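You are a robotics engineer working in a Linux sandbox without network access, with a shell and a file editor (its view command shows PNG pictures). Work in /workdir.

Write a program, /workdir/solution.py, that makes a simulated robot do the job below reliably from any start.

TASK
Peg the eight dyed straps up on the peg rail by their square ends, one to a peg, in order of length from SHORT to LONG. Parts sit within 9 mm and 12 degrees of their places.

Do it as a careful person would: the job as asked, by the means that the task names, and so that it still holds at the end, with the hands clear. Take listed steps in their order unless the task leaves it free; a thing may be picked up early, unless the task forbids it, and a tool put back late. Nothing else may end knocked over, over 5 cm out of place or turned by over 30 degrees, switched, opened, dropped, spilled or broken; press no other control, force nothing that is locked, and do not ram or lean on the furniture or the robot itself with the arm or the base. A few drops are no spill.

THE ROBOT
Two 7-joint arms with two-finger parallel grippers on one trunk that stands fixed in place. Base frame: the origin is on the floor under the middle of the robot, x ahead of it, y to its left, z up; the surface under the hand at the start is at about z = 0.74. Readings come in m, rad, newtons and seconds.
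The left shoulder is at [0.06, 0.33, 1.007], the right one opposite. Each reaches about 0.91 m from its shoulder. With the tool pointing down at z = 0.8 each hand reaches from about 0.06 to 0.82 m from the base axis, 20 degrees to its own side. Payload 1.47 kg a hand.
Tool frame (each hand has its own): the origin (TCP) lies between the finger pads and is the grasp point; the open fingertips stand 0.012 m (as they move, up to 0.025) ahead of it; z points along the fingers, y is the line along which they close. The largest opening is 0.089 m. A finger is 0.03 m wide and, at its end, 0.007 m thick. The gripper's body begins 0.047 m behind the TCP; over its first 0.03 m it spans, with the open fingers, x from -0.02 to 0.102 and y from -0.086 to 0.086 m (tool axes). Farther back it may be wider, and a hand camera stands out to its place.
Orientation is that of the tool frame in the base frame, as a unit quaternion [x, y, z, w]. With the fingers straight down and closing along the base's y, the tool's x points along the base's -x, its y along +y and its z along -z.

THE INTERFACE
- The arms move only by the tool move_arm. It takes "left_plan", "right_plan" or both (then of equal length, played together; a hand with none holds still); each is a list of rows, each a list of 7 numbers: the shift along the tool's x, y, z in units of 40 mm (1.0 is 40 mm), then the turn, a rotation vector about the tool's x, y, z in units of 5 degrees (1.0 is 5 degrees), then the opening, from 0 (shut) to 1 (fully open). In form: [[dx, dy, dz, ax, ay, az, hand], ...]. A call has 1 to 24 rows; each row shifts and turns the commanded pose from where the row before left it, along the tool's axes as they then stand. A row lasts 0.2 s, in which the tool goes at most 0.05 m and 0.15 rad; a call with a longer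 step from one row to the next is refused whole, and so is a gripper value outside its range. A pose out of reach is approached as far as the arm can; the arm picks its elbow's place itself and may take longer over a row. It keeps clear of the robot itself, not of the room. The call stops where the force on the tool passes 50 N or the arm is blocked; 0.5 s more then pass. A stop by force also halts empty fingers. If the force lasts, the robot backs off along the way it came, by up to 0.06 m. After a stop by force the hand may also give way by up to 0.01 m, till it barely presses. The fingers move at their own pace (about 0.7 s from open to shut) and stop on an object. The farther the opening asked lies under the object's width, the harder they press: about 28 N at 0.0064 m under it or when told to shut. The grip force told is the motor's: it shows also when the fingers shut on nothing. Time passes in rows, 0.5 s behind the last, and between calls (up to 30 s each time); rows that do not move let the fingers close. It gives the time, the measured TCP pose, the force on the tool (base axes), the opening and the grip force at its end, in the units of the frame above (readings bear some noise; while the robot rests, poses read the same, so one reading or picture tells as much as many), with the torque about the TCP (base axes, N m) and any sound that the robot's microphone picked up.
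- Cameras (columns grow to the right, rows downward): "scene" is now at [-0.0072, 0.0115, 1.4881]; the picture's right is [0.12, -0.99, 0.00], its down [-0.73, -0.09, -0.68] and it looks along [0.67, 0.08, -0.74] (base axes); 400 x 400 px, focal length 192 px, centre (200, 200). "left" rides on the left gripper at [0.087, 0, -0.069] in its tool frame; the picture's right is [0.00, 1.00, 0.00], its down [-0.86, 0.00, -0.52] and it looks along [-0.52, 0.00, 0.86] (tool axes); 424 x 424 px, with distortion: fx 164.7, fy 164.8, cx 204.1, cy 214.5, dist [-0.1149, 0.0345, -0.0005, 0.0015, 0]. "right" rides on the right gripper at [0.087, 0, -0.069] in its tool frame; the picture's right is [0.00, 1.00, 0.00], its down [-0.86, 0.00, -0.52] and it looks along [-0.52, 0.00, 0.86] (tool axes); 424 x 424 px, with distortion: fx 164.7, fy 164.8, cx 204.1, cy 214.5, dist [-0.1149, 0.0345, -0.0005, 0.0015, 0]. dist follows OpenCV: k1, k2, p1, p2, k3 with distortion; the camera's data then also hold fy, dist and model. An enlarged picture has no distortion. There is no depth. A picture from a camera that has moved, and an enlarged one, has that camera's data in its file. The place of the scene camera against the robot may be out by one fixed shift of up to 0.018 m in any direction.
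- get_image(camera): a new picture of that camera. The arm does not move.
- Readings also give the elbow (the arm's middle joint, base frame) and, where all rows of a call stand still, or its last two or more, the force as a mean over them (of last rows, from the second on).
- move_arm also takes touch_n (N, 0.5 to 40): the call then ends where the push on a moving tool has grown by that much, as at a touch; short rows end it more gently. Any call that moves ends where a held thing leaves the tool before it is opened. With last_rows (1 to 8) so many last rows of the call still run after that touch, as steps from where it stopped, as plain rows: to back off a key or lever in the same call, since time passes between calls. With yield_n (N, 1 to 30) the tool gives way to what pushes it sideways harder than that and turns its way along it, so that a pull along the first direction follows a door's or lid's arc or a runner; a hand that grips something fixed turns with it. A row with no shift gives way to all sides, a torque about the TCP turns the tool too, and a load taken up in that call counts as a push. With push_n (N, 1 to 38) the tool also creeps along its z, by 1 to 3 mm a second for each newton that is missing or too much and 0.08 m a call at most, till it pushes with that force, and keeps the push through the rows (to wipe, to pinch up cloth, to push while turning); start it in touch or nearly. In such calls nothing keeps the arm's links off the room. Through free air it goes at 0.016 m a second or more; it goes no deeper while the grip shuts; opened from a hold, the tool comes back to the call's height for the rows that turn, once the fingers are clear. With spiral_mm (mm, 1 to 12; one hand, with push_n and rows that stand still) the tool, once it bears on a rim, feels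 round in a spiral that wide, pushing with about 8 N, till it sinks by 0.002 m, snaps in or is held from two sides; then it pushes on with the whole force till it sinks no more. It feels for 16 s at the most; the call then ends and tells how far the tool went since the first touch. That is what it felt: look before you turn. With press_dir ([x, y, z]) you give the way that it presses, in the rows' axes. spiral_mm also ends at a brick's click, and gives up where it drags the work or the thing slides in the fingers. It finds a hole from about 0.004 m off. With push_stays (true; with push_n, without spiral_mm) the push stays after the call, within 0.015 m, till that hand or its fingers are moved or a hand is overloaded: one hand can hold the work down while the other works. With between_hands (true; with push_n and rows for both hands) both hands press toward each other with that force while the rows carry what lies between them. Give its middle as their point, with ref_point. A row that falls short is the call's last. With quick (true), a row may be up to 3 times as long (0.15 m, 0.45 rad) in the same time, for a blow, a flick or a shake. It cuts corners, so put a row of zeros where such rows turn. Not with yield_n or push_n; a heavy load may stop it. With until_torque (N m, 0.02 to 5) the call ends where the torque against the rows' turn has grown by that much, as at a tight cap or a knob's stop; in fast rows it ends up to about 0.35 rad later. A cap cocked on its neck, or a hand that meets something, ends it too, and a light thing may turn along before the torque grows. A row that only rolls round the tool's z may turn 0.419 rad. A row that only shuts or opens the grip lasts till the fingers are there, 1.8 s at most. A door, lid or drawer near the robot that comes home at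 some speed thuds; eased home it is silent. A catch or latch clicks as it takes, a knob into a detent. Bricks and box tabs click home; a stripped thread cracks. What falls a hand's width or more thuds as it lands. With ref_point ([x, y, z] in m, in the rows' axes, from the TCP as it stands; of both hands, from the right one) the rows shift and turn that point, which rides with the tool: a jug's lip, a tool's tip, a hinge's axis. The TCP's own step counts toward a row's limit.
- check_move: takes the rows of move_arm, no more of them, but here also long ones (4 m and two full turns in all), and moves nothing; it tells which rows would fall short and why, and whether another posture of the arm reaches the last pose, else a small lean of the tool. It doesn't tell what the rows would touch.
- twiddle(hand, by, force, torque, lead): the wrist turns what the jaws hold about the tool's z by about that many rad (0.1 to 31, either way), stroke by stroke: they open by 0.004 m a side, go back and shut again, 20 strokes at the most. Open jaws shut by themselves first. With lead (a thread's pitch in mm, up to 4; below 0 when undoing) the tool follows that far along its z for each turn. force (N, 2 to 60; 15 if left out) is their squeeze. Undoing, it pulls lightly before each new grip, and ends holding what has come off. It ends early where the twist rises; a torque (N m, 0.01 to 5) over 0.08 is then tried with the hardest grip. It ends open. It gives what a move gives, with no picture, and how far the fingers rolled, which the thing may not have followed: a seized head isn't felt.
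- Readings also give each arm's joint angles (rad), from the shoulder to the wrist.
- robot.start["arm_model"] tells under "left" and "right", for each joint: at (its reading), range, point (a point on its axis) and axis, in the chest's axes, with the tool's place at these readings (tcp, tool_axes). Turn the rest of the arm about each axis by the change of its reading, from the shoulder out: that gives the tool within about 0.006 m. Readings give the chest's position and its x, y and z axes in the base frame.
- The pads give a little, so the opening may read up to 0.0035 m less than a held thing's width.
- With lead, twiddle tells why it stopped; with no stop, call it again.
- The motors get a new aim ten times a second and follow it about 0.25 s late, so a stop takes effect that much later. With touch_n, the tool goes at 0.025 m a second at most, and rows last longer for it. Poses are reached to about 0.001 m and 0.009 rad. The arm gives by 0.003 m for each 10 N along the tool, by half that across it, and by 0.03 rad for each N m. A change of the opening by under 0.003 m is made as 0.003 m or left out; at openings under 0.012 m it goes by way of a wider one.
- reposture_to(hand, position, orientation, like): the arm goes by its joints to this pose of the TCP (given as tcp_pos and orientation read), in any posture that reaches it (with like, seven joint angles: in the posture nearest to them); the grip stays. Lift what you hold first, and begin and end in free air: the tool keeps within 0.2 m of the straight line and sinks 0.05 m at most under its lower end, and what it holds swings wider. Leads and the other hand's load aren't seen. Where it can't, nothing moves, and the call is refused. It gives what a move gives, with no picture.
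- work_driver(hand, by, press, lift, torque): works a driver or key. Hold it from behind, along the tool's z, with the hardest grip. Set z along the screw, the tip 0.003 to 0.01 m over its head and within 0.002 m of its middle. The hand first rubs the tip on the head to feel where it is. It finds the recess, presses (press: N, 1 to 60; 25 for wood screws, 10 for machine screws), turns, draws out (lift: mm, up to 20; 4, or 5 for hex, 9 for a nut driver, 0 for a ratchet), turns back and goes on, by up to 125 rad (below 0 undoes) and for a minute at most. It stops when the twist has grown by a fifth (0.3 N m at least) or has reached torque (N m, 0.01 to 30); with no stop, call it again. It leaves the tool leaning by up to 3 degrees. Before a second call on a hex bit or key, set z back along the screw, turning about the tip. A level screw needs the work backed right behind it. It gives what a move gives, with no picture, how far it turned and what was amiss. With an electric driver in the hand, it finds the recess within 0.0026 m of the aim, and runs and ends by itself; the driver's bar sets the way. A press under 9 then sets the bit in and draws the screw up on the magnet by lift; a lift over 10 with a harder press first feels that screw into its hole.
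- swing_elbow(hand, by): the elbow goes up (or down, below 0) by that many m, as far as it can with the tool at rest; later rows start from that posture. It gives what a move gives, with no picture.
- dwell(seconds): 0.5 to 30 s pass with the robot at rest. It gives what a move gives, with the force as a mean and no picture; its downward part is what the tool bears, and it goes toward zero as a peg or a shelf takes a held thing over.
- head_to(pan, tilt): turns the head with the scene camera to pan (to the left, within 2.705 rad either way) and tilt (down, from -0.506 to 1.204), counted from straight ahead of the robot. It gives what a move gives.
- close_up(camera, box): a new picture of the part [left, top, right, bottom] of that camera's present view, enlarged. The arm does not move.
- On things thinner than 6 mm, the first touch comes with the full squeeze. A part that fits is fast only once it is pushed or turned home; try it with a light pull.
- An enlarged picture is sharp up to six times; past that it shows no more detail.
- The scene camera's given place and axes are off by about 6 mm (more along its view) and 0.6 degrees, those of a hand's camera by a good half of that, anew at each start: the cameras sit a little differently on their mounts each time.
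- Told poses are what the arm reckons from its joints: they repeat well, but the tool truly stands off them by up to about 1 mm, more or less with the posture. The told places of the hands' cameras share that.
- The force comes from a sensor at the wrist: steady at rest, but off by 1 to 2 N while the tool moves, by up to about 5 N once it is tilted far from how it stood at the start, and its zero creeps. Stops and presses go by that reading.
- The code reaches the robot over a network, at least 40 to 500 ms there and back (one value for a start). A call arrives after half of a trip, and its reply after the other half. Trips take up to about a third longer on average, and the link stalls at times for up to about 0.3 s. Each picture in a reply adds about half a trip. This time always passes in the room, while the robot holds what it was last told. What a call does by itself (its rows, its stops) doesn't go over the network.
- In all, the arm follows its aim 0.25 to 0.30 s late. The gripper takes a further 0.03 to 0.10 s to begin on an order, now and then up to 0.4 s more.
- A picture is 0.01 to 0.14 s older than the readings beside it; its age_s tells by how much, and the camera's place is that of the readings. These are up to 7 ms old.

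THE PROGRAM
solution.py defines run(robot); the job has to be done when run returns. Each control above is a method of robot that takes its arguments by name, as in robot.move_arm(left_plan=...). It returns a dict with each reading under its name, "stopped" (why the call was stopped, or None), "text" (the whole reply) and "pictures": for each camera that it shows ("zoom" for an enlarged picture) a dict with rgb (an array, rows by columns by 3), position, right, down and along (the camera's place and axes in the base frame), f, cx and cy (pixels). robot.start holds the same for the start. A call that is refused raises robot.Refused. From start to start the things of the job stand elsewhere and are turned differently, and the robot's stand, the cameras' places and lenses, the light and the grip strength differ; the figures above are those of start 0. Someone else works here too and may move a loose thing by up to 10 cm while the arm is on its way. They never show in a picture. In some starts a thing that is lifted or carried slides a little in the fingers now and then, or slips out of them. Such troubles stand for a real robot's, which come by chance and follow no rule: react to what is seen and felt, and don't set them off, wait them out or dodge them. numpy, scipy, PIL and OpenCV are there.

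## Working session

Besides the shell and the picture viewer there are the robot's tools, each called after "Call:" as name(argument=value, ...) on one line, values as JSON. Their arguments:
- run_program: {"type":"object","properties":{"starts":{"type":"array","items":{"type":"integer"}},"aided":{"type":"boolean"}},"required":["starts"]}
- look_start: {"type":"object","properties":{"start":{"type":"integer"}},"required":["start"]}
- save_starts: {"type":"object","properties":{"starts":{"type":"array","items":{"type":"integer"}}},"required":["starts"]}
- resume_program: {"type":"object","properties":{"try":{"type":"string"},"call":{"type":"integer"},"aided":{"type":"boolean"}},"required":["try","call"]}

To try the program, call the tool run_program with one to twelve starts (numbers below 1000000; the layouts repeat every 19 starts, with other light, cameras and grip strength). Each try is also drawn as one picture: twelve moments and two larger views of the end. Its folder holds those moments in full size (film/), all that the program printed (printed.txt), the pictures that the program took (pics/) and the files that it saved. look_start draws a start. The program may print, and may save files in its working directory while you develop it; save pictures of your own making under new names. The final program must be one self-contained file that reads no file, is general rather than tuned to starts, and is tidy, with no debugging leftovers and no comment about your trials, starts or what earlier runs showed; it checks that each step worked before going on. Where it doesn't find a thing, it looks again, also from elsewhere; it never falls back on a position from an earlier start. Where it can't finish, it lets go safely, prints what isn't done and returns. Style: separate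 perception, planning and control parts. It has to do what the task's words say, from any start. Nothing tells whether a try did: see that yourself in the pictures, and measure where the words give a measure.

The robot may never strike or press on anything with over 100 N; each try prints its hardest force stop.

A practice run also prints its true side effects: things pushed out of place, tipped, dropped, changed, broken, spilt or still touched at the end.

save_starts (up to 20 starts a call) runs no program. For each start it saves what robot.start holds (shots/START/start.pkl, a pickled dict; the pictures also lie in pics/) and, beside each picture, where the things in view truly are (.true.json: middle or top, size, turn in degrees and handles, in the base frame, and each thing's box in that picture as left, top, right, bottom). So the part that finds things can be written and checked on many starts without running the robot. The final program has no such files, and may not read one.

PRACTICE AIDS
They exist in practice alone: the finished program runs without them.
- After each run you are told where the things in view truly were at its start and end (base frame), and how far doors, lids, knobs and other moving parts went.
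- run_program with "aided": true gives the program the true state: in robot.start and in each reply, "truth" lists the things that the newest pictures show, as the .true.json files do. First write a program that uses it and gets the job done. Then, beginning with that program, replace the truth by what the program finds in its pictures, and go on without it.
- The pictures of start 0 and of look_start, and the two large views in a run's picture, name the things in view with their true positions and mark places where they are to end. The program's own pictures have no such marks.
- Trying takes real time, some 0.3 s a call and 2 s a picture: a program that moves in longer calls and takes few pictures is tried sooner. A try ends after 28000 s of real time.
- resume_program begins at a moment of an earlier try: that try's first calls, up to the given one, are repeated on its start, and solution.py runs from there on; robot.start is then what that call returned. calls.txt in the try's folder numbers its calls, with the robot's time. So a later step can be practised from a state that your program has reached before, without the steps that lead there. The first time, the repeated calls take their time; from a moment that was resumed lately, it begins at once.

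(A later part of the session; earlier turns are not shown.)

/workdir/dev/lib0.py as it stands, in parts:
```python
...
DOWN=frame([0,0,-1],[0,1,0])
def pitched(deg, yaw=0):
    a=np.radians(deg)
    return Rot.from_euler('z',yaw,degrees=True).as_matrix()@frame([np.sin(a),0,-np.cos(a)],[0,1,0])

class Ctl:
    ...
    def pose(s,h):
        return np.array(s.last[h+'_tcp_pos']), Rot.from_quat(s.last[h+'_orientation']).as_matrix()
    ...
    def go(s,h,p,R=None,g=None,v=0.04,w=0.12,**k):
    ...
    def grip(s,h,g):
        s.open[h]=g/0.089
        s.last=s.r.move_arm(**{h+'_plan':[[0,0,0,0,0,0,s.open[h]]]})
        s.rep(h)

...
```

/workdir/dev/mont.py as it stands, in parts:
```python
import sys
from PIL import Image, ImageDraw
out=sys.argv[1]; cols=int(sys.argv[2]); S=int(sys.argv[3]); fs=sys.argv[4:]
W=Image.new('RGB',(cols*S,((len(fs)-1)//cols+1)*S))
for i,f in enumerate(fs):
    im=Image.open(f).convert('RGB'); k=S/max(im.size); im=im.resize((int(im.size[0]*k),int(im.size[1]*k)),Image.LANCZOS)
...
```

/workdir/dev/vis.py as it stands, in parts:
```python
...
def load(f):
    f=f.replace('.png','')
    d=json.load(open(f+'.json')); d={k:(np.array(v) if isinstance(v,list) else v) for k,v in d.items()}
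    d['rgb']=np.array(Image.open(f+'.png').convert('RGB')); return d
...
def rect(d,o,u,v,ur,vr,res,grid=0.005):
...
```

```bash
cd /workdir && sed -E 's/ q \[[^]]*\]//' runs/007_start18/printed.txt | grep -v -E '^(right|chest|head)'
```

```text
t2.4 right [ 0.2994 -0.4999  1.0998] err [-0.6  0.1 -0.2] 0.23 F [-0.4, 0.2, 0.1] T [-0.04, -0.07, -0.01] w 0.0889 0.0 None
t4.8 left [0.3832 0.0296 0.8388] err [ 0.2 -0.5 -0.2] 0.14 F [0.0, 0.1, 0.1] T [-0.03, -0.01, 0.01] w 0.0359 0.0 None
t6.2 left [0.3827 0.0299 0.7944] err [-0.3 -0.2  0.4] 0.22 F [0.0, 0.0, 0.1] T [0.0, 0.0, 0.0] w 0.0359 0.1 None
t9.3 left [0.3826 0.0299 0.7685] err [-0.4 -0.2 14.5] 0.22 F [-0.2, 0.3, 0.8] T [0.02, 0.01, 0.01] w 0.0359 0.4 stopped in row 11 (left hand): the force on the tool changed by as much as was asked; the commanded pose now lies on the row's line, as far along as the tool got
time: 9.3
left_tcp_pos: [0.3826, 0.0299, 0.7685]
left_orientation: [0.045, 0.999, -0.001, 0.001]
left_contact_force: [-0.2, 0.3, 0.8]
left_ft_torque: [0.02, 0.01, 0.01]
left_grip_width: 0.0359
left_finger_force: 0.4
left_joint angles: [1.016, 0.279, -0.257, 2.356, 0.143, 0.517, -2.588]
left_elbow: [0.1399, 0.2271, 1.275]
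left joints allow a turn about the tool's z of: [0.524, -6.283]
stopped in row 11 (left hand): the force on the tool changed by as much as was asked; the commanded pose now lies on the row's line, as far along as the tool got
t10.4 left [0.3836 0.0299 0.7712] err [ 0.6 -0.2  0.2] 0.22 F [-0.1, 0.0, 0.0] T [0.0, -0.01, 0.01] w 0.0359 0.1 None
t11.8 left [0.3837 0.03   0.771 ]  F [0.0, 0.0, -0.1] T [-0.01, -0.01, 0.0] w 0.0187 27.1 None
t13.8 left [0.3838 0.0304 0.8787] err [ 0.8  0.3 -0.3] 0.33 F [-0.1, 0.0, -0.2] T [0.0, -0.01, 0.0] w 0.0187 27.9 None
t17.5 left [0.5007 0.0995 0.9198] err [ 0.7 -0.5 -0.2] 0.16 F [0.9, 0.0, -0.5] T [0.03, 0.02, 0.15] w 0.0187 27.3 None
t19.0 left [0.5398 0.0991 0.8938] err [ 1.3 -0.9 -0.2] 0.14 F [0.9, 0.0, -0.3] T [0.03, 0.04, 0.14] w 0.0187 27.5 None
t20.0 left [0.5393 0.0992 0.8939] err [ 0.8 -0.8 -0.1] 0.14 F [1.0, -0.1, -0.2] T [0.03, 0.05, 0.16] w 0.0187 27.7 None
t21.6 left [0.5393 0.0992 0.8939] err [ 0.5 -1.1 -0.4] 0.20 F [0.9, 0.1, -0.2] T [0.03, 0.05, 0.14] w 0.0187 27.7 None
t23.3 left [0.5392 0.1004 0.8939] err [ 0.1 -0.2 -0.7] 0.20 F [0.9, 0.0, -0.3] T [0.03, 0.02, 0.14] w 0.0187 27.7 None
t24.9 left [0.5403 0.1005 0.8937] err [ 0.9 -0.4 -1.2] 0.14 F [0.8, 0.0, -0.3] T [0.02, 0.04, 0.14] w 0.0187 27.7 None
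t26.4 left [0.5406 0.1003 0.8953] err [ 0.9 -0.9  0.1] 0.14 F [0.9, 0.0, -0.3] T [0.02, 0.03, 0.14] w 0.0187 27.8 None
t28.0 left [0.5403 0.1013 0.895 ] err [ 0.3 -0.2 -0.5] 0.20 F [1.0, 0.0, -0.2] T [0.02, 0.03, 0.15] w 0.0187 28.1 None
t29.4 left [0.5415 0.1012 0.895 ] err [ 1.2 -0.6 -0.8] 0.14 F [0.8, 0.1, -0.3] T [0.02, 0.02, 0.14] w 0.0187 27.9 None
t30.9 left [0.5413 0.1012 0.896 ] err [ 0.7 -0.9 -0.1] 0.14 F [1.0, 0.0, -0.4] T [0.02, 0.02, 0.14] w 0.0187 28.0 None
t32.4 left [0.5415 0.1026 0.8958] err [ 0.6  0.2 -0.6] 0.20 F [0.9, -0.2, -0.3] T [0.02, 0.03, 0.18] w 0.0187 28.2 None
t33.9 left [0.5414 0.1024 0.8959] err [ 0.2 -0.3 -0.8] 0.14 F [1.0, -0.1, -0.3] T [0.03, 0.03, 0.16] w 0.0187 28.3 None
=== dx -1.5
t35.9 left [0.5677 0.0993 0.8933] err [ 0.7 -0.7 -0.7] 0.20 F [0.8, 0.0, -0.2] T [0.02, 0.06, 0.15] w 0.0187 28.4 None
   truth [([0.579, 0.099, 0.883], 90, [0.783, 0.983])] [-0.0]
t40.6 left [0.5675 0.0992 0.9068] err [  0.5  -0.8 -12.2] 0.60 F [0.9, -0.1, -2.5] T [0.02, 0.06, 0.17] w 0.0187 27.5 stopped in row 17 (left hand): the force on the tool changed by as much as was asked; the commanded pose now lies on the row's line, as far along as the tool got
t41.6 left [0.5678 0.0993 0.9067] err [ 0.3  0.1 -1.1] 0.32 F [1.5, -0.5, -3.5] T [0.05, 0.12, 0.16] w 0.0187 27.2 None
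t42.7 left [0.5677 0.0994 0.9068] err [ 0.2  0.2 -2. ] 0.20 F [1.7, -0.7, -6.7] T [0.04, 0.18, 0.16] w 0.0187 27.6 None
t43.8 left [0.5675 0.0994 0.9068] err [ 0.   0.2 -3. ] 0.08 F [1.2, -0.9, -11.8] T [0.02, 0.2, 0.16] w 0.0187 28.1 None
t44.8 left [0.5672 0.0995 0.9069] err [-0.3  0.3 -3.9] 0.11 F [1.5, -1.1, -15.0] T [0.03, 0.29, 0.12] w 0.0187 27.8 None
t45.9 left [0.5672 0.0997 0.9071] err [-0.3  0.5 -4.7] 0.16 F [0.5, -1.8, -17.5] T [0.07, 0.25, 0.14] w 0.0187 27.9 None
t46.9 left [0.567  0.1001 0.9077] err [-0.5  0.9 -5.1] 0.32 F [0.2, -2.4, -19.0] T [0.13, 0.21, 0.12] w 0.0187 27.3 None
t48.0 left [0.5667 0.1001 0.908 ] err [-0.8  0.9 -5.8] 0.40 F [0.4, -1.7, -18.8] T [0.07, 0.24, 0.12] w 0.0187 28.0 None
t49.1 left [0.5662 0.1    0.9085] err [-1.3  0.8 -6.3] 0.41 F [0.8, -1.3, -19.3] T [0.04, 0.27, 0.13] w 0.0187 28.0 None
   truth [([0.577, 0.1, 0.897], 89, [0.797, 0.997])] [3.0]
t51.8 left [0.5678 0.099  0.8933] err [ 0.3 -0.2  0.3] 0.55 F [0.9, -0.1, -0.2] T [0.02, 0.06, 0.17] w 0.0187 27.6 None
=== dx 0
t52.9 left [0.5687 0.1003 0.8944] err [0.2 0.3 0.4] 0.14 F [0.9, 0.0, -0.2] T [0.02, 0.05, 0.15] w 0.0187 27.6 None
   truth [([0.58, 0.1, 0.883], 90, [0.783, 0.983])] [-0.0]
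t57.5 left [0.568  0.1002 0.9068] err [ -0.5   0.2 -12.2] 0.14 F [0.7, -0.2, -2.3] T [0.05, 0.06, 0.13] w 0.0187 27.9 stopped in row 16 (left hand): the force on the tool changed by as much as was asked; the commanded pose now lies on the row's line, as far along as the tool got
t58.5 left [0.5683 0.1002 0.9067] err [ 0.3  0.  -1.1] 0.14 F [-0.8, 0.2, -3.5] T [0.01, -0.08, 0.14] w 0.0187 27.8 None
t59.6 left [0.5678 0.1003 0.9068] err [-0.2  0.1 -2. ] 0.24 F [-0.1, 0.0, -8.1] T [0.04, 0.06, 0.09] w 0.0187 27.8 None
t60.7 left [0.5679 0.1003 0.9068] err [-0.1  0.1 -3. ] 0.24 F [-1.2, -0.2, -12.2] T [-0.04, 0.01, 0.18] w 0.0187 28.1 None
t61.8 left [0.5676 0.1005 0.9069] err [-0.4  0.3 -3.9] 0.44 F [-0.7, -1.4, -15.6] T [0.06, 0.1, 0.17] w 0.0187 28.0 None
t62.8 left [0.5672 0.1009 0.9071] err [-0.8  0.7 -4.7] 0.65 F [-0.6, -2.2, -17.4] T [0.12, 0.12, 0.16] w 0.0187 28.1 None
t63.9 left [0.5668 0.1012 0.9075] err [-1.2  1.  -5.3] 0.84 F [0.2, -2.6, -17.9] T [0.16, 0.19, 0.14] w 0.0187 28.1 None
t65.0 left [0.5667 0.101  0.9075] err [-1.3  0.8 -6.3] 0.65 F [-1.2, -1.7, -18.8] T [0.07, 0.08, 0.16] w 0.0187 27.9 None
t66.0 left [0.5664 0.1014 0.9078] err [-1.6  1.2 -7. ] 0.83 F [-1.4, -2.4, -19.5] T [0.14, 0.1, 0.15] w 0.0187 28.0 None
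   truth [([0.578, 0.101, 0.897], 89, [0.797, 0.997])] [2.1]
t68.7 left [0.5684 0.1002 0.8935] err [0.4 0.  0.5] 0.08 F [1.1, -0.2, -0.5] T [0.04, 0.01, 0.18] w 0.0187 28.2 None
=== dx 1.5
t69.7 left [0.5699 0.1003 0.8943] err [-0.1  0.3  0.3] 0.14 F [0.9, -0.1, -0.1] T [0.02, 0.06, 0.15] w 0.0187 27.1 None
   truth [([0.581, 0.101, 0.883], 90, [0.783, 0.983])] [-0.0]
t74.4 left [0.5686 0.1    0.9067] err [ -1.4   0.  -12.3] 0.00 F [-1.4, -0.2, -2.1] T [0.01, -0.16, 0.19] w 0.0187 27.6 stopped in row 17 (left hand): the force on the tool changed by as much as was asked; the commanded pose now lies on the row's line, as far along as the tool got
t75.5 left [0.5685 0.1001 0.9068] err [-0.1  0.1 -0.9] 0.11 F [-1.7, -0.2, -3.5] T [0.0, -0.16, 0.19] w 0.0187 28.0 None
t76.5 left [0.5683 0.1002 0.9068] err [-0.3  0.2 -1.9] 0.16 F [-1.4, -0.5, -6.7] T [0.01, -0.1, 0.18] w 0.0187 27.9 None
t77.8 left [0.5684 0.1002 0.9068] err [-0.2  0.2 -2.9] 0.16 F [-2.6, -0.4, -8.7] T [-0.01, -0.19, 0.19] w 0.0187 27.7 None
t78.8 left [0.5682 0.1003 0.9068] err [-0.4  0.3 -3.9] 0.28 F [-2.1, -0.5, -10.0] T [0.0, -0.12, 0.17] w 0.0187 27.8 None
t79.8 left [0.568  0.1004 0.9067] err [-0.6  0.4 -5. ] 0.41 F [-1.8, -0.8, -11.9] T [0.01, -0.07, 0.17] w 0.0187 28.7 None
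t80.9 left [0.5677 0.1005 0.9068] err [-0.9  0.5 -5.9] 0.80 F [-1.8, -1.2, -15.5] T [0.03, -0.02, 0.17] w 0.0187 27.9 None
t82.0 left [0.5672 0.1007 0.9072] err [-1.4  0.7 -6.5] 0.80 F [-1.1, -1.7, -18.1] T [0.07, 0.08, 0.15] w 0.0187 27.9 None
t83.0 left [0.5672 0.1008 0.9074] err [-1.4  0.8 -7.3] 0.96 F [-2.1, -1.7, -19.6] T [0.06, 0.0, 0.17] w 0.0187 27.8 None
   truth [([0.578, 0.101, 0.896], 89, [0.796, 0.996])] [0.9]
t85.6 left [0.5701 0.1006 0.8934] err [1.5 0.6 0.4] 0.00 F [1.0, 0.0, -0.1] T [0.02, 0.06, 0.14] w 0.0187 27.9 None
=== dx -3
t86.7 left [0.5655 0.0996 0.8938] err [ 0.  -0.4 -0.2] 0.14 F [1.0, -0.1, -0.1] T [0.03, 0.07, 0.16] w 0.0187 27.6 None
   truth [([0.577, 0.1, 0.883], 90, [0.783, 0.983])] [-0.0]
t90.5 left [0.5657 0.0996 0.9022] err [  0.2  -0.4 -16.8] 0.14 F [1.6, -0.3, -2.0] T [0.03, 0.1, 0.15] w 0.0187 28.0 stopped in row 12 (left hand): the force on the tool changed by as much as was asked; the commanded pose now lies on the row's line, as far along as the tool got
t91.5 left [0.5653 0.0998 0.9022] err [-0.4  0.2 -1. ] 0.24 F [0.9, -0.2, -3.1] T [0.02, 0.07, 0.16] w 0.0187 28.1 None
t92.6 left [0.565  0.0998 0.9023] err [-0.7  0.2 -1.9] 0.42 F [1.2, -0.5, -6.8] T [0.03, 0.12, 0.16] w 0.0187 27.7 None
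t93.7 left [0.5648 0.0999 0.9023] err [-0.9  0.3 -2.9] 0.50 F [1.4, -1.0, -11.3] T [0.03, 0.18, 0.15] w 0.0187 27.5 None
t94.7 left [0.5646 0.1    0.9024] err [-1.1  0.4 -3.8] 0.58 F [0.3, -1.6, -15.4] T [0.05, 0.14, 0.17] w 0.0187 28.1 None
t95.8 left [0.5647 0.1003 0.9023] err [-1.   0.7 -4.9] 0.62 F [0.3, -2.1, -17.4] T [0.1, 0.2, 0.15] w 0.0187 27.9 None
t96.9 left [0.5645 0.1006 0.9022] err [-1.2  1.  -6. ] 0.77 F [0.6, -1.6, -19.0] T [0.05, 0.23, 0.15] w 0.0187 27.5 None
t97.9 left [0.5642 0.1007 0.9022] err [-1.5  1.1 -7. ] 0.95 F [1.1, -1.5, -21.1] T [0.03, 0.29, 0.15] w 0.0187 27.7 None
t98.9 left [0.5641 0.1008 0.9025] err [-1.6  1.2 -7.7] 1.18 F [1.7, -1.8, -22.0] T [0.05, 0.37, 0.14] w 0.0187 27.3 None
   truth [([0.575, 0.101, 0.891], 89, [0.791, 0.991])] [-0.0]
t101.2 left [0.5655 0.0995 0.8933] err [-0.2 -0.1  0.3] 0.14 F [1.0, 0.1, -0.3] T [0.02, 0.04, 0.14] w 0.0187 27.8 None
=== dx 3
t102.3 left [0.5713 0.1007 0.8942] err [-0.2  0.7  0.2] 0.49 F [0.9, -0.1, -0.3] T [0.01, 0.02, 0.15] w 0.0187 28.1 None
   truth [([0.583, 0.101, 0.883], 90, [0.783, 0.983])] [-0.0]
t106.6 left [0.5705 0.1001 0.9052] err [ -1.    0.1 -13.8] 0.48 F [-0.4, -0.1, -0.8] T [0.04, -0.07, 0.15] w 0.0187 28.1 stopped in row 15 (left hand): the force on the tool changed by as much as was asked; the commanded pose now lies on the row's line, as far along as the tool got
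t107.6 left [0.5705 0.1002 0.9054] err [ 0.   0.1 -0.8] 0.18 F [-1.3, 0.0, -2.5] T [0.04, -0.14, 0.15] w 0.0187 27.7 None
t108.7 left [0.57   0.1001 0.9062] err [-0.5  0.  -1. ] 0.14 F [-2.0, 0.1, -3.1] T [0.04, -0.2, 0.14] w 0.0187 27.5 None
t109.8 left [0.5697 0.1001 0.9067] err [-0.8  0.  -1.5] 0.24 F [-1.7, 0.0, -3.5] T [0.02, -0.16, 0.12] w 0.0187 27.6 None
t110.8 left [0.5698 0.1001 0.9067] err [-0.7  0.  -2.5] 0.24 F [-2.7, 0.3, -4.6] T [0.01, -0.25, 0.09] w 0.0187 27.8 None
t111.9 left [0.5694 0.1001 0.9067] err [-1.1  0.  -3.5] 0.34 F [-2.8, 0.3, -5.7] T [0.01, -0.23, 0.08] w 0.0187 27.6 None
t113.0 left [0.5691 0.1002 0.9067] err [-1.4  0.1 -4.5] 0.42 F [-2.6, 0.4, -7.3] T [0.0, -0.21, 0.06] w 0.0187 28.1 None
t114.1 left [0.5689 0.0999 0.9068] err [-1.6 -0.2 -5.4] 0.67 F [-2.0, -1.1, -11.5] T [0.06, -0.1, 0.14] w 0.0187 28.1 None
t115.1 left [0.5689 0.1    0.9068] err [-1.6 -0.1 -6.4] 0.67 F [-2.3, -0.9, -12.6] T [0.03, -0.13, 0.15] w 0.0187 27.6 None
   truth [([0.58, 0.1, 0.896], 90, [0.796, 0.996])] [0.1]
t117.8 left [0.5713 0.1005 0.8932] err [0.8 0.4 0.2] 0.35 F [1.0, 0.0, -0.1] T [0.03, 0.05, 0.15] w 0.0187 27.9 None
=== dx -4.5
t118.8 left [0.564  0.0997 0.8937] err [ 0.  -0.3 -0.3] 0.36 F [1.0, -0.1, -0.3] T [0.02, 0.04, 0.16] w 0.0187 28.3 None
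   truth [([0.575, 0.1, 0.883], 91, [0.783, 0.983])] [-0.0]
t126.1 left [0.5629 0.0993 0.9191] err [-1.1 -0.7  0.1] 0.41 F [-3.5, 0.3, -1.8] T [0.01, -0.35, 0.13] w 0.0187 27.8 None
   truth [([0.574, 0.099, 0.908], 91, [0.808, 1.008])] [-0.0]
t128.8 left [0.5637 0.0996 0.8938] err [-0.3 -0.4  0.8] 0.18 F [0.9, 0.0, -0.3] T [0.02, 0.03, 0.16] w 0.0187 28.0 None
=== dx 4.5
t129.9 left [0.5731 0.1001 0.8942] err [0.1 0.1 0.2] 0.00 F [0.8, -0.2, -0.3] T [0.02, 0.04, 0.17] w 0.0187 28.1 None
   truth [([0.585, 0.101, 0.883], 92, [0.783, 0.983])] [-0.0]
t134.2 left [0.5723 0.1001 0.9057] err [ -0.7   0.1 -13.3] 0.20 F [-0.9, -0.1, -1.1] T [0.03, -0.1, 0.15] w 0.0187 28.4 stopped in row 15 (left hand): the force on the tool changed by as much as was asked; the commanded pose now lies on the row's line, as far along as the tool got
t135.3 left [0.5723 0.1002 0.9057] err [ 0.   0.1 -1. ] 0.11 F [-1.5, 0.0, -2.7] T [0.01, -0.17, 0.15] w 0.0187 27.9 None
t136.4 left [0.5719 0.1001 0.9063] err [-0.4  0.  -1.4] 0.11 F [-1.8, 0.0, -3.0] T [0.01, -0.2, 0.17] w 0.0187 27.7 None
t137.4 left [0.5719 0.1001 0.9066] err [-0.4  0.  -2.1] 0.16 F [-3.0, 0.0, -4.1] T [-0.01, -0.29, 0.18] w 0.0187 27.8 None
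t138.5 left [0.5716 0.1003 0.9068] err [-0.7  0.2 -2.9] 0.18 F [-2.8, 0.0, -5.3] T [0.02, -0.28, 0.21] w 0.0187 27.8 None
t139.5 left [0.5711 0.1007 0.9068] err [-1.2  0.6 -3.9] 0.30 F [-2.0, -0.5, -7.7] T [0.06, -0.16, 0.23] w 0.0187 27.5 None
t140.6 left [0.5711 0.1007 0.9068] err [-1.2  0.6 -4.9] 0.23 F [-2.2, -0.4, -7.3] T [0.05, -0.17, 0.23] w 0.0187 28.2 None
t141.6 left [0.5709 0.1007 0.9069] err [-1.4  0.6 -5.8] 0.41 F [-1.8, 0.0, -10.2] T [0.01, -0.11, 0.27] w 0.0187 27.7 None
t142.7 left [0.5707 0.1008 0.907 ] err [-1.6  0.7 -6.7] 0.55 F [-2.2, -0.4, -16.6] T [0.0, -0.09, 0.23] w 0.0187 27.5 None
   truth [([0.582, 0.101, 0.896], 92, [0.796, 0.996])] [0.1]
t145.3 left [0.5736 0.1    0.8934] err [ 1.3 -0.1  0.4] 0.20 F [0.8, 0.1, -0.3] T [0.02, 0.04, 0.13] w 0.0187 27.5 None
=== dx -6
t146.5 left [0.5618 0.1004 0.8936] err [-0.7  0.4 -0.4] 0.11 F [1.0, -0.1, -0.3] T [0.04, 0.04, 0.16] w 0.0187 28.1 None
   truth [([0.573, 0.1, 0.882], 92, [0.782, 0.982])] [-0.0]
t153.9 left [0.5625 0.1    0.9193] err [0.  0.  0.3] 0.16 F [0.9, 0.0, -0.4] T [0.03, 0.02, 0.15] w 0.0187 28.1 None
   truth [([0.574, 0.1, 0.908], 92, [0.808, 1.008])] [-0.0]
t156.5 left [0.5621 0.1003 0.8938] err [-0.4  0.3  0.8] 0.00 F [0.7, -0.2, -0.1] T [0.03, 0.05, 0.17] w 0.0187 28.2 None
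```

```bash
cd /workdir/dev && cat > t3.py <<'E'
from vis import *
import glob
fs=sorted(glob.glob('../runs/007_start18/pics/*zoom.png'))
ims=[cv2.cvtColor(rect(load(f),[0.575,-0.02,1.0],[1,0,0],[0,1,0],(-0.02,0.02),(-0.03,0.02),0.0002,0),cv2.COLOR_RGB2GRAY).astype(np.float32) for f in fs]
for f,im in zip(fs,ims):
    M=np.eye(2,3,dtype=np.float32); cc,M=cv2.findTransformECC(ims[0],im,M,cv2.MOTION_TRANSLATION)
    print(load(f)['position'],round(cc,3),M[:,2]*0.2)
E
python3 t3.py
cd .. ; cat > dev/e1.py <<'E'
import json
def run(robot):
    c=Ctl(robot); log={}
    def shot(cam,box=None):
        r=robot.close_up(camera=cam,box=box) if box else robot.get_image(camera=cam)
        c.last=r
        return r
    def keep(tag,r):
        log[tag]=r
    def strap(r,L):
        for t in r['truth']:
            if 'size' in t and 'dyed' in t['name'] and abs(max(t['size'])-L)<0.004: return t
    def zoom(h,lo=(62,60),n=284): return shot(h,[lo[0],lo[1],lo[0]+n,lo[1]+n])
    park={'left':[0.33,0.45,1.1],'right':[0.33,-0.45,1.1]}
    log['start']=robot.start
    for h in park: c.go(h,park[h],DOWN)
    robot.head_to(pan=0,tilt=0.8)
    r=shot('scene',[110,110,290,290]); keep('scene',r)
    pegs=sorted([t['pivot'] for t in r['truth'] if 'pivot' in t],key=lambda p:-p[1]); X=pegs[0][0]
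    print('pegs',pegs)
    for h,k in (('left',1),('right',6)):
        c.go(h,[X-0.10,pegs[k][1]+(0.03 if k>3 else -0.03),1.08],pitched(60),g=0.036)
        keep('cal_'+h,zoom(h,(134,205),140))
        keep('peg_'+h,zoom(h))
        c.go(h,park[h],DOWN)
    cur=None
    try:
      for i,L in enumerate(np.arange(0.11,0.22,0.015)):
        r=shot('scene',[110,110,290,290]); t=strap(r,L)
        if t is None:
            c.go(cur,park[cur],DOWN); r=shot('scene',[110,110,290,290]); t=strap(r,L)
        keep(f'{i}scene',r)
        h='left' if pegs[i][1]+t['centre'][1]>0 else 'right'
        print('=====',i,h,t)
        if cur and cur!=h: c.go(cur,park[cur],DOWN)
        cur=h
        def grasp(t):
            R=pitched(0,t['yaw']+90); u=-R[:,0]
            g=np.array(t['centre'])+u*0.01; g[2]=np.mean(t['foot_top_z'])
            ph=float(np.clip(np.degrees(np.arcsin(np.clip((g[0]+0.11-X)/0.25,0,1))),0,30))
            return g,pitched(ph,t['yaw']+90),ph
        g,R,ph=grasp(t)
        c.go(h,[min(g[0],X-0.13),g[1],0.90],R,g=0.036)
        c.go(h,g+[0,0,0.07]-R[:,2]*0.012,R)
        r=zoom(h); keep(f'{i}hover',r); t2=strap(r,L)
        if t2['centre']!=t['centre']:
            print('MOVED',t,t2); g,R,ph=grasp(t2); c.go(h,g+[0,0,0.07]-R[:,2]*0.012,R)
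        c.go(h,g+[0,0,0.02]-R[:,2]*0.012,R)
        dz=0.0125+0.015*np.sin(np.radians(ph))-0.024*(1-np.cos(np.radians(ph)))
        c.go(h,g-R[:,2]*dz/np.cos(np.radians(ph)),R,touch_n=6)
        c.grip(h,0)
        p,Q=c.pose(h); u=-R[:,0]*[1,1,0]; u/=np.linalg.norm(u)
        E=Q.T@(g+u*(L/2-0.01)-p)
        c.go(h,p+[0,0,0.03],R,v=0.02)
        e=np.array([min(X-0.05,g[0]+L/2),g[1],0.80]); c.go(h,e-R@E,R)
        R=pitched(ph+45); e=np.array([X-0.05,(g[1]+pegs[i][1])/2,0.97]); c.go(h,e-R@E,R)
        R=pitched(ph+90); e=np.array([X-0.04,pegs[i][1],1.0]); c.go(h,e-R@E,R)
        r=zoom(h,(62,70)); keep(f'{i}held',r); print('  held',strap(r,L))
        if c.last[h+'_grip_width']<0.01:
            print('LOST'); c.go(h,park[h],DOWN,g=0.036); keep(f'{i}lost',shot('scene',[110,110,290,290])); continue
        e=np.array([X+0.0015,pegs[i][1],0.984]); c.go(h,e-[0.025,0,0]-R@E,R); c.go(h,e-R@E,R,v=0.02)
        r=zoom(h,(134,225),140); keep(f'{i}under',r); print('  under',strap(r,L))
        c.go(h,e+[0,0,0.018]-R@E,R,v=0.001,touch_n=4)
        p=c.cmd[h][0]; c.cmd[h]=(p,R)
        c.go(h,p+[-0.002,0,0.002],R)
        for k in (6,9,12,17):
            c.go(h,p+[-0.002,0,k/1000],R,v=0.002)
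        r=zoom(h,(134,225),140); keep(f'{i}in',r); print('  in',strap(r,L))
        c.grip(h,0.036)
        c.cmd[h]=c.pose(h)
        c.go(h,c.cmd[h][0]-[0.06,0,0],R,v=0.02)
        r=zoom(h,(62,70)); keep(f'{i}hung',r); print('  hung',strap(r,L))
        c.go(h,c.cmd[h][0]+[-0.04,0,0.0],pitched(45))
      c.go(cur,park[cur],DOWN)
      keep('end',shot('scene',[110,110,290,290]))
    finally:
        pickle.dump(log,open('log.pkl','wb'))
E
cat dev/lib0.py dev/e1.py > solution.py
```

```text
[0.4684 0.1003 0.8061] 1.0 [1.0186969e-09 1.0665501e-09]
[0.4684 0.1003 0.806 ] 0.999 [0.05481946 0.05656086]
[0.4685 0.1015 0.8059] 0.996 [ 0.17837134 -0.27234635]
[0.4697 0.1014 0.8059] 0.989 [0.7041297  0.25311655]
[0.4697 0.1013 0.807 ] 0.993 [ 0.38576376 -0.12309708]
[0.4697 0.1022 0.807 ] 0.986 [ 0.33078495 -0.17954038]
[0.4707 0.1023 0.8069] 0.975 [0.7069392  0.39920333]
[0.4707 0.1024 0.8079] 0.978 [ 0.45197612 -0.3306826 ]
[0.4707 0.1034 0.8081] 0.967 [ 0.14272733 -0.6674273 ]
[0.4707 0.1034 0.8081] 0.968 [ 0.13154787 -0.71906424]
```

Call:
run_program(starts=[3,11], aided=true)

```text
start 3: the program crashed; ended at 18 s after 8 calls; force stops 0; side effects: none; picture: runs/008_start3/film.png
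truly, at the start (base frame, m): black dyed short strap middle [0.629, -0.064, 0.759], turned -88.0 degrees; brown dyed short strap middle [0.621, 0.144, 0.759], turned -88.0 degrees; black dyed short strap middle [0.634, -0.168, 0.759], turned -88.0 degrees; beige dyed short strap middle [0.625, 0.04, 0.759], turned -88.0 degrees; brown dyed short strap middle [0.619, 0.196, 0.759], turned -88.0 degrees; black dyed short strap middle [0.631, -0.116, 0.759], turned -88.0 degrees; red dyed short strap middle [0.623, 0.092, 0.759], turned -88.0 degrees; black dyed short strap middle [0.627, -0.012, 0.759], turned -88.0 degrees; seventh rail peg jaw middle [0.675, -0.15, 1.022], turned to -0.0 degrees (shut 0.0, open 27.0); second rail peg jaw middle [0.675, 0.15, 1.022], turned to -0.0 degrees (shut 0.0, open 27.0); sixth rail peg jaw middle [0.675, -0.09, 1.022], turned to -0.0 degrees (shut 0.0, open 27.0); eighth rail peg jaw middle [0.675, -0.21, 1.022], turned to -0.0 degrees (shut 0.0, open 27.0); third rail peg jaw middle [0.675, 0.09, 1.022], turned to -0.0 degrees (shut 0.0, open 27.0); first rail peg jaw middle [0.675, 0.21, 1.022], turned to -0.0 degrees (shut 0.0, open 27.0); fifth rail peg jaw middle [0.675, -0.03, 1.022], turned to -0.0 degrees (shut 0.0, open 27.0); fourth rail peg jaw middle [0.675, 0.03, 1.022], turned to -0.0 degrees (shut 0.0, open 27.0)
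truly, at the end (base frame, m): black dyed short strap middle [0.629, -0.064, 0.759], turned -88.0 degrees; brown dyed short strap middle [0.621, 0.144, 0.759], turned -88.0 degrees; black dyed short strap middle [0.634, -0.168, 0.759], turned -88.0 degrees; beige dyed short strap middle [0.625, 0.04, 0.759], turned -88.0 degrees; brown dyed short strap middle [0.619, 0.196, 0.759], turned -88.0 degrees; black dyed short strap middle [0.631, -0.116, 0.759], turned -88.0 degrees; red dyed short strap middle [0.623, 0.092, 0.759], turned -88.0 degrees; black dyed short strap middle [0.627, -0.012, 0.759], turned -88.0 degrees; eighth rail peg jaw middle [0.675, -0.21, 1.022], turned to -0.0 degrees (shut 0.0, open 27.0); first rail peg jaw middle [0.675, 0.21, 1.022], turned to -0.0 degrees (shut 0.0, open 27.0)
truly, parts that move: seventh rail peg jaw turns from 0 (shut) to 27 (open) degrees: -0 at the start, -0 to -0 on the way, -0 at the end; second rail peg jaw turns from 0 (shut) to 27 (open) degrees: -0 at the start, -0 to -0 on the way, -0 at the end; sixth rail peg jaw turns from 0 (shut) to 27 (open) degrees: -0 at the start, -0 to -0 on the way, -0 at the end; eighth rail peg jaw turns from 0 (shut) to 27 (open) degrees: -0 at the start, -0 to -0 on the way, -0 at the end; third rail peg jaw turns from 0 (shut) to 27 (open) degrees: -0 at the start, -0 to -0 on the way, -0 at the end; first rail peg jaw turns from 0 (shut) to 27 (open) degrees: -0 at the start, -0 to -0 on the way, -0 at the end; fifth rail peg jaw turns from 0 (shut) to 27 (open) degrees: -0 at the start, -0 to -0 on the way, -0 at the end; fourth rail peg jaw turns from 0 (shut) to 27 (open) degrees: -0 at the start, -0 to -0 on the way, -0 at the end
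t2.3 left [0.3296 0.4504 1.0998] err [-0.4  0.4 -0.2] 0.28 F [0.1, -0.2, 0.0] T [0.02, 0.02, 0.0] w 0.0888 0.0 q [0.88, -1.0, -0.691, 2.149, -0.583, 1.82, -2.848] None
t4.7 right [ 0.3306 -0.4502  1.1005] err [ 0.6 -0.2  0.5] 0.28 F [0.1, 0.8, 0.0] T [-0.1, -0.01, 0.0] w 0.0888 0.0 q [0.873, -0.99, -0.693, 2.145, -0.578, 1.817, -2.852] None
pegs [[0.68, 0.21, 1.025], [0.68, -0.21, 1.025]]
t11.8 left [ 0.5803 -0.2392  1.0819] err [0.3 0.8 1.9] 0.38 F [1.1, -1.3, -1.0] T [0.07, -0.02, 0.18] w 0.036 0.1 q [1.19, 0.703, -0.302, 1.119, -0.874, 0.887, -1.707] None
t18.1 left [0.33   0.4496 1.0999] err [ 0.  -0.4 -0.1] 0.16 F [-0.1, 0.0, -0.2] T [-0.01, 0.01, 0.0] w 0.036 0.0 q [0.873, -0.993, -0.686, 2.152, -0.581, 1.815, -2.845] None
Traceback (most recent call last):
  File "solution.py", line 102, in run
    c.go(h,[X-0.10,pegs[k][1]+(0.03 if k>3 else -0.03),1.08],pitched(60),g=0.036)
                   ~~~~^^^
IndexError: list index out of range

start 11: the program crashed; ended at 6 s after 4 calls; force stops 0; side effects: none; picture: runs/008_start11/film.png
truly, at the start (base frame, m): black dyed short strap middle [0.586, -0.022, 0.759], turned -97.0 degrees; brown dyed short strap middle [0.611, 0.184, 0.759], turned -97.0 degrees; black dyed short strap middle [0.574, -0.126, 0.759], turned -97.0 degrees; beige dyed short strap middle [0.598, 0.081, 0.759], turned -97.0 degrees; brown dyed short strap middle [0.617, 0.236, 0.759], turned -97.0 degrees; black dyed short strap middle [0.58, -0.074, 0.759], turned -97.0 degrees; red dyed short strap middle [0.604, 0.133, 0.759], turned -97.0 degrees; black dyed short strap middle [0.592, 0.029, 0.759], turned -97.0 degrees; seventh rail peg jaw middle [0.775, -0.1, 1.022], turned to -0.0 degrees (shut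 0.0, open 27.0); eighth rail peg jaw middle [0.775, -0.16, 1.022], turned to -0.0 degrees (shut 0.0, open 27.0); sixth rail peg jaw middle [0.775, -0.04, 1.022], turned to -0.0 degrees (shut 0.0, open 27.0); second rail peg jaw middle [0.775, 0.2, 1.022], turned to -0.0 degrees (shut 0.0, open 27.0)
truly, at the end (base frame, m): black dyed short strap middle [0.586, -0.022, 0.759], turned -97.0 degrees; brown dyed short strap middle [0.611, 0.184, 0.759], turned -97.0 degrees; black dyed short strap middle [0.574, -0.126, 0.759], turned -97.0 degrees; beige dyed short strap middle [0.598, 0.081, 0.759], turned -97.0 degrees; brown dyed short strap middle [0.617, 0.236, 0.759], turned -97.0 degrees; black dyed short strap middle [0.58, -0.074, 0.759], turned -97.0 degrees; red dyed short strap middle [0.604, 0.133, 0.759], turned -97.0 degrees; black dyed short strap middle [0.592, 0.029, 0.759], turned -97.0 degrees
truly, parts that move: seventh rail peg jaw turns from 0 (shut) to 27 (open) degrees: -0 at the start, -0 to -0 on the way, -0 at the end; eighth rail peg jaw turns from 0 (shut) to 27 (open) degrees: -0 at the start, -0 to -0 on the way, -0 at the end; sixth rail peg jaw turns from 0 (shut) to 27 (open) degrees: -0 at the start, -0 to -0 on the way, -0 at the end; second rail peg jaw turns from 0 (shut) to 27 (open) degrees: -0 at the start, -0 to -0 on the way, -0 at the end
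t2.1 left [0.3297 0.4503 1.1006] err [-0.3  0.3  0.6] 0.23 F [0.1, -0.3, 0.2] T [0.04, 0.02, 0.01] w 0.089 0.0 q [0.939, -1.04, -0.7, 2.142, -0.614, 1.855, -2.803] None
t4.6 right [ 0.3299 -0.4497  1.0999] err [-0.1  0.3 -0.1] 0.26 F [0.0, 0.5, 0.0] T [-0.05, 0.0, 0.01] w 0.089 0.1 q [0.848, -0.979, -0.684, 2.152, -0.565, 1.803, -2.868] None
Traceback (most recent call last):
  File "solution.py", line 99, in run
    pegs=sorted([t['pivot'] for t in r['truth'] if 'pivot' in t],key=lambda p:-p[1]); X=pegs[0][0]
                                                                                        ~~~~^^^
IndexError: list index out of range
```

```bash
cd /workdir; ls runs; ls runs/008*
```

```text
002_start0
003_start18
004_start18
005_start18
006_start18
007_start18
008_start11
008_start3
runs/008_start11:
calls.txt
film
film.png
pics
printed.txt
solution.py

runs/008_start3:
calls.txt
film
film.png
pics
printed.txt
solution.py
```

```bash
cd /workdir; python3 - <<'E'
s=open('dev/e1.py').read()
s=s.replace("[110,110,290,290]","[90,90,310,310]").replace("tilt=0.8)","tilt=0.85)")
s=s.replace("    pegs=sorted([t['pivot'] for t in r['truth'] if 'pivot' in t],key=lambda p:-p[1]); X=pegs[0][0]",
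"""    t=[t for t in r['truth']+robot.start['truth'] if 'pivot' in t][0]; k='first second third fourth fifth sixth seventh eighth'.split().index(t['name'].split()[0])
    X=t['pivot'][0]; pegs=[[X,t['pivot'][1]-0.06*(j-k),1.025] for j in range(8)]; log['pegs']=pegs""")
s="import sys\n_out=open('trace.txt','w')\ndef print(*a): _out.write(' '.join(map(str,a))+'\\n'); _out.flush()\n"+s
open('dev/e1.py','w').write(s)
E
cat dev/lib0.py dev/e1.py > solution.py
```

```text
(no output)
```

Call:
run_program(starts=[3,11], aided=true)

```text
start 3: the program crashed; ended at 39 s after 24 calls; force stops 0; side effects: pr strap1 is still touched; picture: runs/009_start3/film.png
truly, at the start (base frame, m): black dyed short strap middle [0.629, -0.064, 0.759], turned -88.0 degrees; brown dyed short strap middle [0.621, 0.144, 0.759], turned -88.0 degrees; black dyed short strap middle [0.634, -0.168, 0.759], turned -88.0 degrees; beige dyed short strap middle [0.625, 0.04, 0.759], turned -88.0 degrees; brown dyed short strap middle [0.619, 0.196, 0.759], turned -88.0 degrees; black dyed short strap middle [0.631, -0.116, 0.759], turned -88.0 degrees; red dyed short strap middle [0.623, 0.092, 0.759], turned -88.0 degrees; black dyed short strap middle [0.627, -0.012, 0.759], turned -88.0 degrees; seventh rail peg jaw middle [0.675, -0.15, 1.022], turned to -0.0 degrees (shut 0.0, open 27.0); second rail peg jaw middle [0.675, 0.15, 1.022], turned to -0.0 degrees (shut 0.0, open 27.0); sixth rail peg jaw middle [0.675, -0.09, 1.022], turned to -0.0 degrees (shut 0.0, open 27.0); eighth rail peg jaw middle [0.675, -0.21, 1.022], turned to -0.0 degrees (shut 0.0, open 27.0); third rail peg jaw middle [0.675, 0.09, 1.022], turned to -0.0 degrees (shut 0.0, open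 27.0); first rail peg jaw middle [0.675, 0.21, 1.022], turned to -0.0 degrees (shut 0.0, open 27.0); fifth rail peg jaw middle [0.675, -0.03, 1.022], turned to -0.0 degrees (shut 0.0, open 27.0); fourth rail peg jaw middle [0.675, 0.03, 1.022], turned to -0.0 degrees (shut 0.0, open 27.0)
truly, at the end (base frame, m): black dyed short strap middle [0.64, 0.209, 0.944], turned -90.0 degrees; brown dyed short strap middle [0.621, 0.144, 0.759], turned -88.0 degrees; black dyed short strap middle [0.634, -0.168, 0.759], turned -88.0 degrees; beige dyed short strap middle [0.625, 0.04, 0.759], turned -88.0 degrees; brown dyed short strap middle [0.619, 0.196, 0.759], turned -88.0 degrees; black dyed short strap middle [0.631, -0.116, 0.759], turned -88.0 degrees; red dyed short strap middle [0.623, 0.092, 0.759], turned -88.0 degrees; black dyed short strap middle [0.627, -0.012, 0.759], turned -88.0 degrees; first rail peg jaw middle [0.675, 0.21, 1.022], turned to -0.0 degrees (shut 0.0, open 27.0); second rail peg jaw middle [0.675, 0.15, 1.022], turned to -0.0 degrees (shut 0.0, open 27.0); third rail peg jaw middle [0.675, 0.09, 1.022], turned to -0.0 degrees (shut 0.0, open 27.0); fourth rail peg jaw middle [0.675, 0.03, 1.022], turned to -0.0 degrees (shut 0.0, open 27.0); fifth rail peg jaw middle [0.675, -0.03, 1.022], turned to -0.0 degrees (shut 0.0, open 27.0); strap rest middle [0.626, 0.014, 0.749], turned -88.0 degrees; sixth rail peg jaw middle [0.675, -0.09, 1.022], turned to -0.0 degrees (shut 0.0, open 27.0); seventh rail peg jaw middle [0.675, -0.15, 1.022], turned to -0.0 degrees (shut 0.0, open 27.0)
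truly, parts that move: seventh rail peg jaw turns from 0 (shut) to 27 (open) degrees: -0 at the start, -0 to -0 on the way, -0 at the end; second rail peg jaw turns from 0 (shut) to 27 (open) degrees: -0 at the start, -0 to -0 on the way, -0 at the end; sixth rail peg jaw turns from 0 (shut) to 27 (open) degrees: -0 at the start, -0 to -0 on the way, -0 at the end; eighth rail peg jaw turns from 0 (shut) to 27 (open) degrees: -0 at the start, -0 to -0 on the way, -0 at the end; third rail peg jaw turns from 0 (shut) to 27 (open) degrees: -0 at the start, -0 to -0 on the way, -0 at the end; first rail peg jaw turns from 0 (shut) to 27 (open) degrees: -0 at the start, -0 to -0 on the way, -0 at the end; fifth rail peg jaw turns from 0 (shut) to 27 (open) degrees: -0 at the start, -0 to -0 on the way, -0 at the end; fourth rail peg jaw turns from 0 (shut) to 27 (open) degrees: -0 at the start, -0 to -0 on the way, -0 at the end
Traceback (most recent call last):
  File "solution.py", line 143, in run
    if c.last[h+'_grip_width']<0.01:
       ~~~~~~^^^^^^^^^^^^^^^^^
KeyError: 'left_grip_width'

start 11: the program crashed; ended at 41 s after 24 calls; force stops 0; side effects: pr strap1 is still touched; picture: runs/009_start11/film.png
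truly, at the start (base frame, m): black dyed short strap middle [0.586, -0.022, 0.759], turned -97.0 degrees; brown dyed short strap middle [0.611, 0.184, 0.759], turned -97.0 degrees; black dyed short strap middle [0.574, -0.126, 0.759], turned -97.0 degrees; beige dyed short strap middle [0.598, 0.081, 0.759], turned -97.0 degrees; brown dyed short strap middle [0.617, 0.236, 0.759], turned -97.0 degrees; black dyed short strap middle [0.58, -0.074, 0.759], turned -97.0 degrees; red dyed short strap middle [0.604, 0.133, 0.759], turned -97.0 degrees; black dyed short strap middle [0.592, 0.029, 0.759], turned -97.0 degrees; seventh rail peg jaw middle [0.775, -0.1, 1.022], turned to -0.0 degrees (shut 0.0, open 27.0); eighth rail peg jaw middle [0.775, -0.16, 1.022], turned to -0.0 degrees (shut 0.0, open 27.0); sixth rail peg jaw middle [0.775, -0.04, 1.022], turned to -0.0 degrees (shut 0.0, open 27.0); second rail peg jaw middle [0.775, 0.2, 1.022], turned to -0.0 degrees (shut 0.0, open 27.0)
truly, at the end (base frame, m): black dyed short strap middle [0.74, 0.259, 0.946], turned -90.0 degrees; brown dyed short strap middle [0.611, 0.184, 0.759], turned -97.0 degrees; black dyed short strap middle [0.574, -0.126, 0.759], turned -97.0 degrees; beige dyed short strap middle [0.598, 0.081, 0.759], turned -97.0 degrees; brown dyed short strap middle [0.617, 0.236, 0.759], turned -97.0 degrees; black dyed short strap middle [0.58, -0.074, 0.759], turned -97.0 degrees; red dyed short strap middle [0.604, 0.133, 0.759], turned -97.0 degrees; black dyed short strap middle [0.592, 0.029, 0.759], turned -97.0 degrees; first rail peg jaw middle [0.775, 0.26, 1.022], turned to -0.0 degrees (shut 0.0, open 27.0); second rail peg jaw middle [0.775, 0.2, 1.022], turned to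 -0.0 degrees (shut 0.0, open 27.0); third rail peg jaw middle [0.775, 0.14, 1.022], turned to -0.0 degrees (shut 0.0, open 27.0); fourth rail peg jaw middle [0.775, 0.08, 1.022], turned to -0.0 degrees (shut 0.0, open 27.0); fifth rail peg jaw middle [0.775, 0.02, 1.022], turned to -0.0 degrees (shut 0.0, open 27.0); sixth rail peg jaw middle [0.775, -0.04, 1.022], turned to -0.0 degrees (shut 0.0, open 27.0); strap rest middle [0.595, 0.055, 0.749], turned -97.0 degrees; seventh rail peg jaw middle [0.775, -0.1, 1.022], turned to -0.0 degrees (shut 0.0, open 27.0)
truly, parts that move: seventh rail peg jaw turns from 0 (shut) to 27 (open) degrees: -0 at the start, -0 to -0 on the way, -0 at the end; eighth rail peg jaw turns from 0 (shut) to 27 (open) degrees: -0 at the start, -0 to -0 on the way, -0 at the end; sixth rail peg jaw turns from 0 (shut) to 27 (open) degrees: -0 at the start, -0 to -0 on the way, -0 at the end; second rail peg jaw turns from 0 (shut) to 27 (open) degrees: -0 at the start, -0 to -0 on the way, -0 at the end; third rail peg jaw turns from 0 (shut) to 27 (open) degrees: -0 at the start, -0 to -0 on the way, -0 at the end; first rail peg jaw turns from 0 (shut) to 27 (open) degrees: -0 at the start, -0 to -0 on the way, -0 at the end; fourth rail peg jaw turns from 0 (shut) to 27 (open) degrees: -0 at the start, -0 to -0 on the way, -0 at the end; fifth rail peg jaw turns from 0 (shut) to 27 (open) degrees: -0 at the start, -0 to -0 on the way, -0 at the end
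Traceback (most recent call last):
  File "solution.py", line 143, in run
    if c.last[h+'_grip_width']<0.01:
       ~~~~~~^^^^^^^^^^^^^^^^^
KeyError: 'left_grip_width'
```

```bash
cd /workdir; ls runs/009*
```

```text
runs/009_start11:
calls.txt
film
film.png
log.pkl
pics
printed.txt
solution.py
trace.txt

runs/009_start3:
calls.txt
film
film.png
log.pkl
pics
printed.txt
solution.py
trace.txt
```

```bash
cd /workdir; sed -i '/^        c.last=r$/d' dev/e1.py; cat dev/lib0.py dev/e1.py > solution.py; python3 -c "
import pickle
d=pickle.load(open('runs/009_start3/log.pkl','rb')); r=d['0held']; print(r.keys(), r['text']); print({k:v for k,v in r['pictures']['zoom'].items() if k!='rgb'})"
```

```text
dict_keys(['stopped', 'text', '1.35 times; it has an f, cx and cy of its own', 'truth', 'pictures']) 1.35 times; it has an f, cx and cy of its own
{'position': array([0.5795, 0.2096, 0.8466]), 'right': array([-0.0026,  1.    , -0.    ]), 'down': array([-0.7328, -0.0018,  0.6805]), 'along': array([0.6805, 0.0017, 0.7328]), 'f': 222.0, 'cx': 213.3, 'cy': 215.1, 'age_s': 0.026}
```

Call:
run_program(starts=[3], aided=true)

```text
start 3: the program ran to its end; ended at 295 s after 189 calls; force stops 1, the hardest at 50 N; side effects: none; picture: runs/010_start3/film.png
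truly, at the start (base frame, m): black dyed short strap middle [0.629, -0.064, 0.759], turned -88.0 degrees; brown dyed short strap middle [0.621, 0.144, 0.759], turned -88.0 degrees; black dyed short strap middle [0.634, -0.168, 0.759], turned -88.0 degrees; beige dyed short strap middle [0.625, 0.04, 0.759], turned -88.0 degrees; brown dyed short strap middle [0.619, 0.196, 0.759], turned -88.0 degrees; black dyed short strap middle [0.631, -0.116, 0.759], turned -88.0 degrees; red dyed short strap middle [0.623, 0.092, 0.759], turned -88.0 degrees; black dyed short strap middle [0.627, -0.012, 0.759], turned -88.0 degrees; seventh rail peg jaw middle [0.675, -0.15, 1.022], turned to -0.0 degrees (shut 0.0, open 27.0); second rail peg jaw middle [0.675, 0.15, 1.022], turned to -0.0 degrees (shut 0.0, open 27.0); sixth rail peg jaw middle [0.675, -0.09, 1.022], turned to -0.0 degrees (shut 0.0, open 27.0); eighth rail peg jaw middle [0.675, -0.21, 1.022], turned to -0.0 degrees (shut 0.0, open 27.0); third rail peg jaw middle [0.675, 0.09, 1.022], turned to -0.0 degrees (shut 0.0, open 27.0); first rail peg jaw middle [0.675, 0.21, 1.022], turned to -0.0 degrees (shut 0.0, open 27.0); fifth rail peg jaw middle [0.675, -0.03, 1.022], turned to -0.0 degrees (shut 0.0, open 27.0); fourth rail peg jaw middle [0.675, 0.03, 1.022], turned to -0.0 degrees (shut 0.0, open 27.0)
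truly, at the end (base frame, m): black dyed short strap middle [0.762, 0.171, 0.741], turned -41.0 degrees; brown dyed short strap middle [0.644, 0.147, 0.759], turned -82.0 degrees; black dyed short strap middle [0.743, 0.105, 0.741], turned -123.0 degrees; beige dyed short strap middle [0.679, 0.033, 0.933], turned -90.0 degrees; brown dyed short strap middle [0.679, -0.031, 0.926], turned -90.0 degrees; black dyed short strap middle [0.632, -0.101, 0.759], turned -87.0 degrees; red dyed short strap middle [0.623, 0.093, 0.759], turned -88.0 degrees; black dyed short strap middle [0.627, -0.012, 0.759], turned -88.0 degrees; first rail peg jaw middle [0.675, 0.21, 1.022], turned to -0.0 degrees (shut 0.0, open 27.0)
truly, parts that move: seventh rail peg jaw turns from 0 (shut) to 27 (open) degrees: -0 at the start, -0 to -0 on the way, -0 at the end; second rail peg jaw turns from 0 (shut) to 27 (open) degrees: -0 at the start, -0 to -0 on the way, -0 at the end; sixth rail peg jaw turns from 0 (shut) to 27 (open) degrees: -0 at the start, -0 to -0 on the way, -0 at the end; eighth rail peg jaw turns from 0 (shut) to 27 (open) degrees: -0 at the start, -0 to -0 on the way, -0 at the end; third rail peg jaw turns from 0 (shut) to 27 (open) degrees: -0 at the start, -0 to 3.1 on the way, -0 at the end; first rail peg jaw turns from 0 (shut) to 27 (open) degrees: -0 at the start, -0 to 0.8 on the way, -0 at the end; fifth rail peg jaw turns from 0 (shut) to 27 (open) degrees: -0 at the start, -0 to 6.7 on the way, 6.5 at the end; fourth rail peg jaw turns from 0 (shut) to 27 (open) degrees: -0 at the start, -0 to 6.5 on the way, 6.5 at the end
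```

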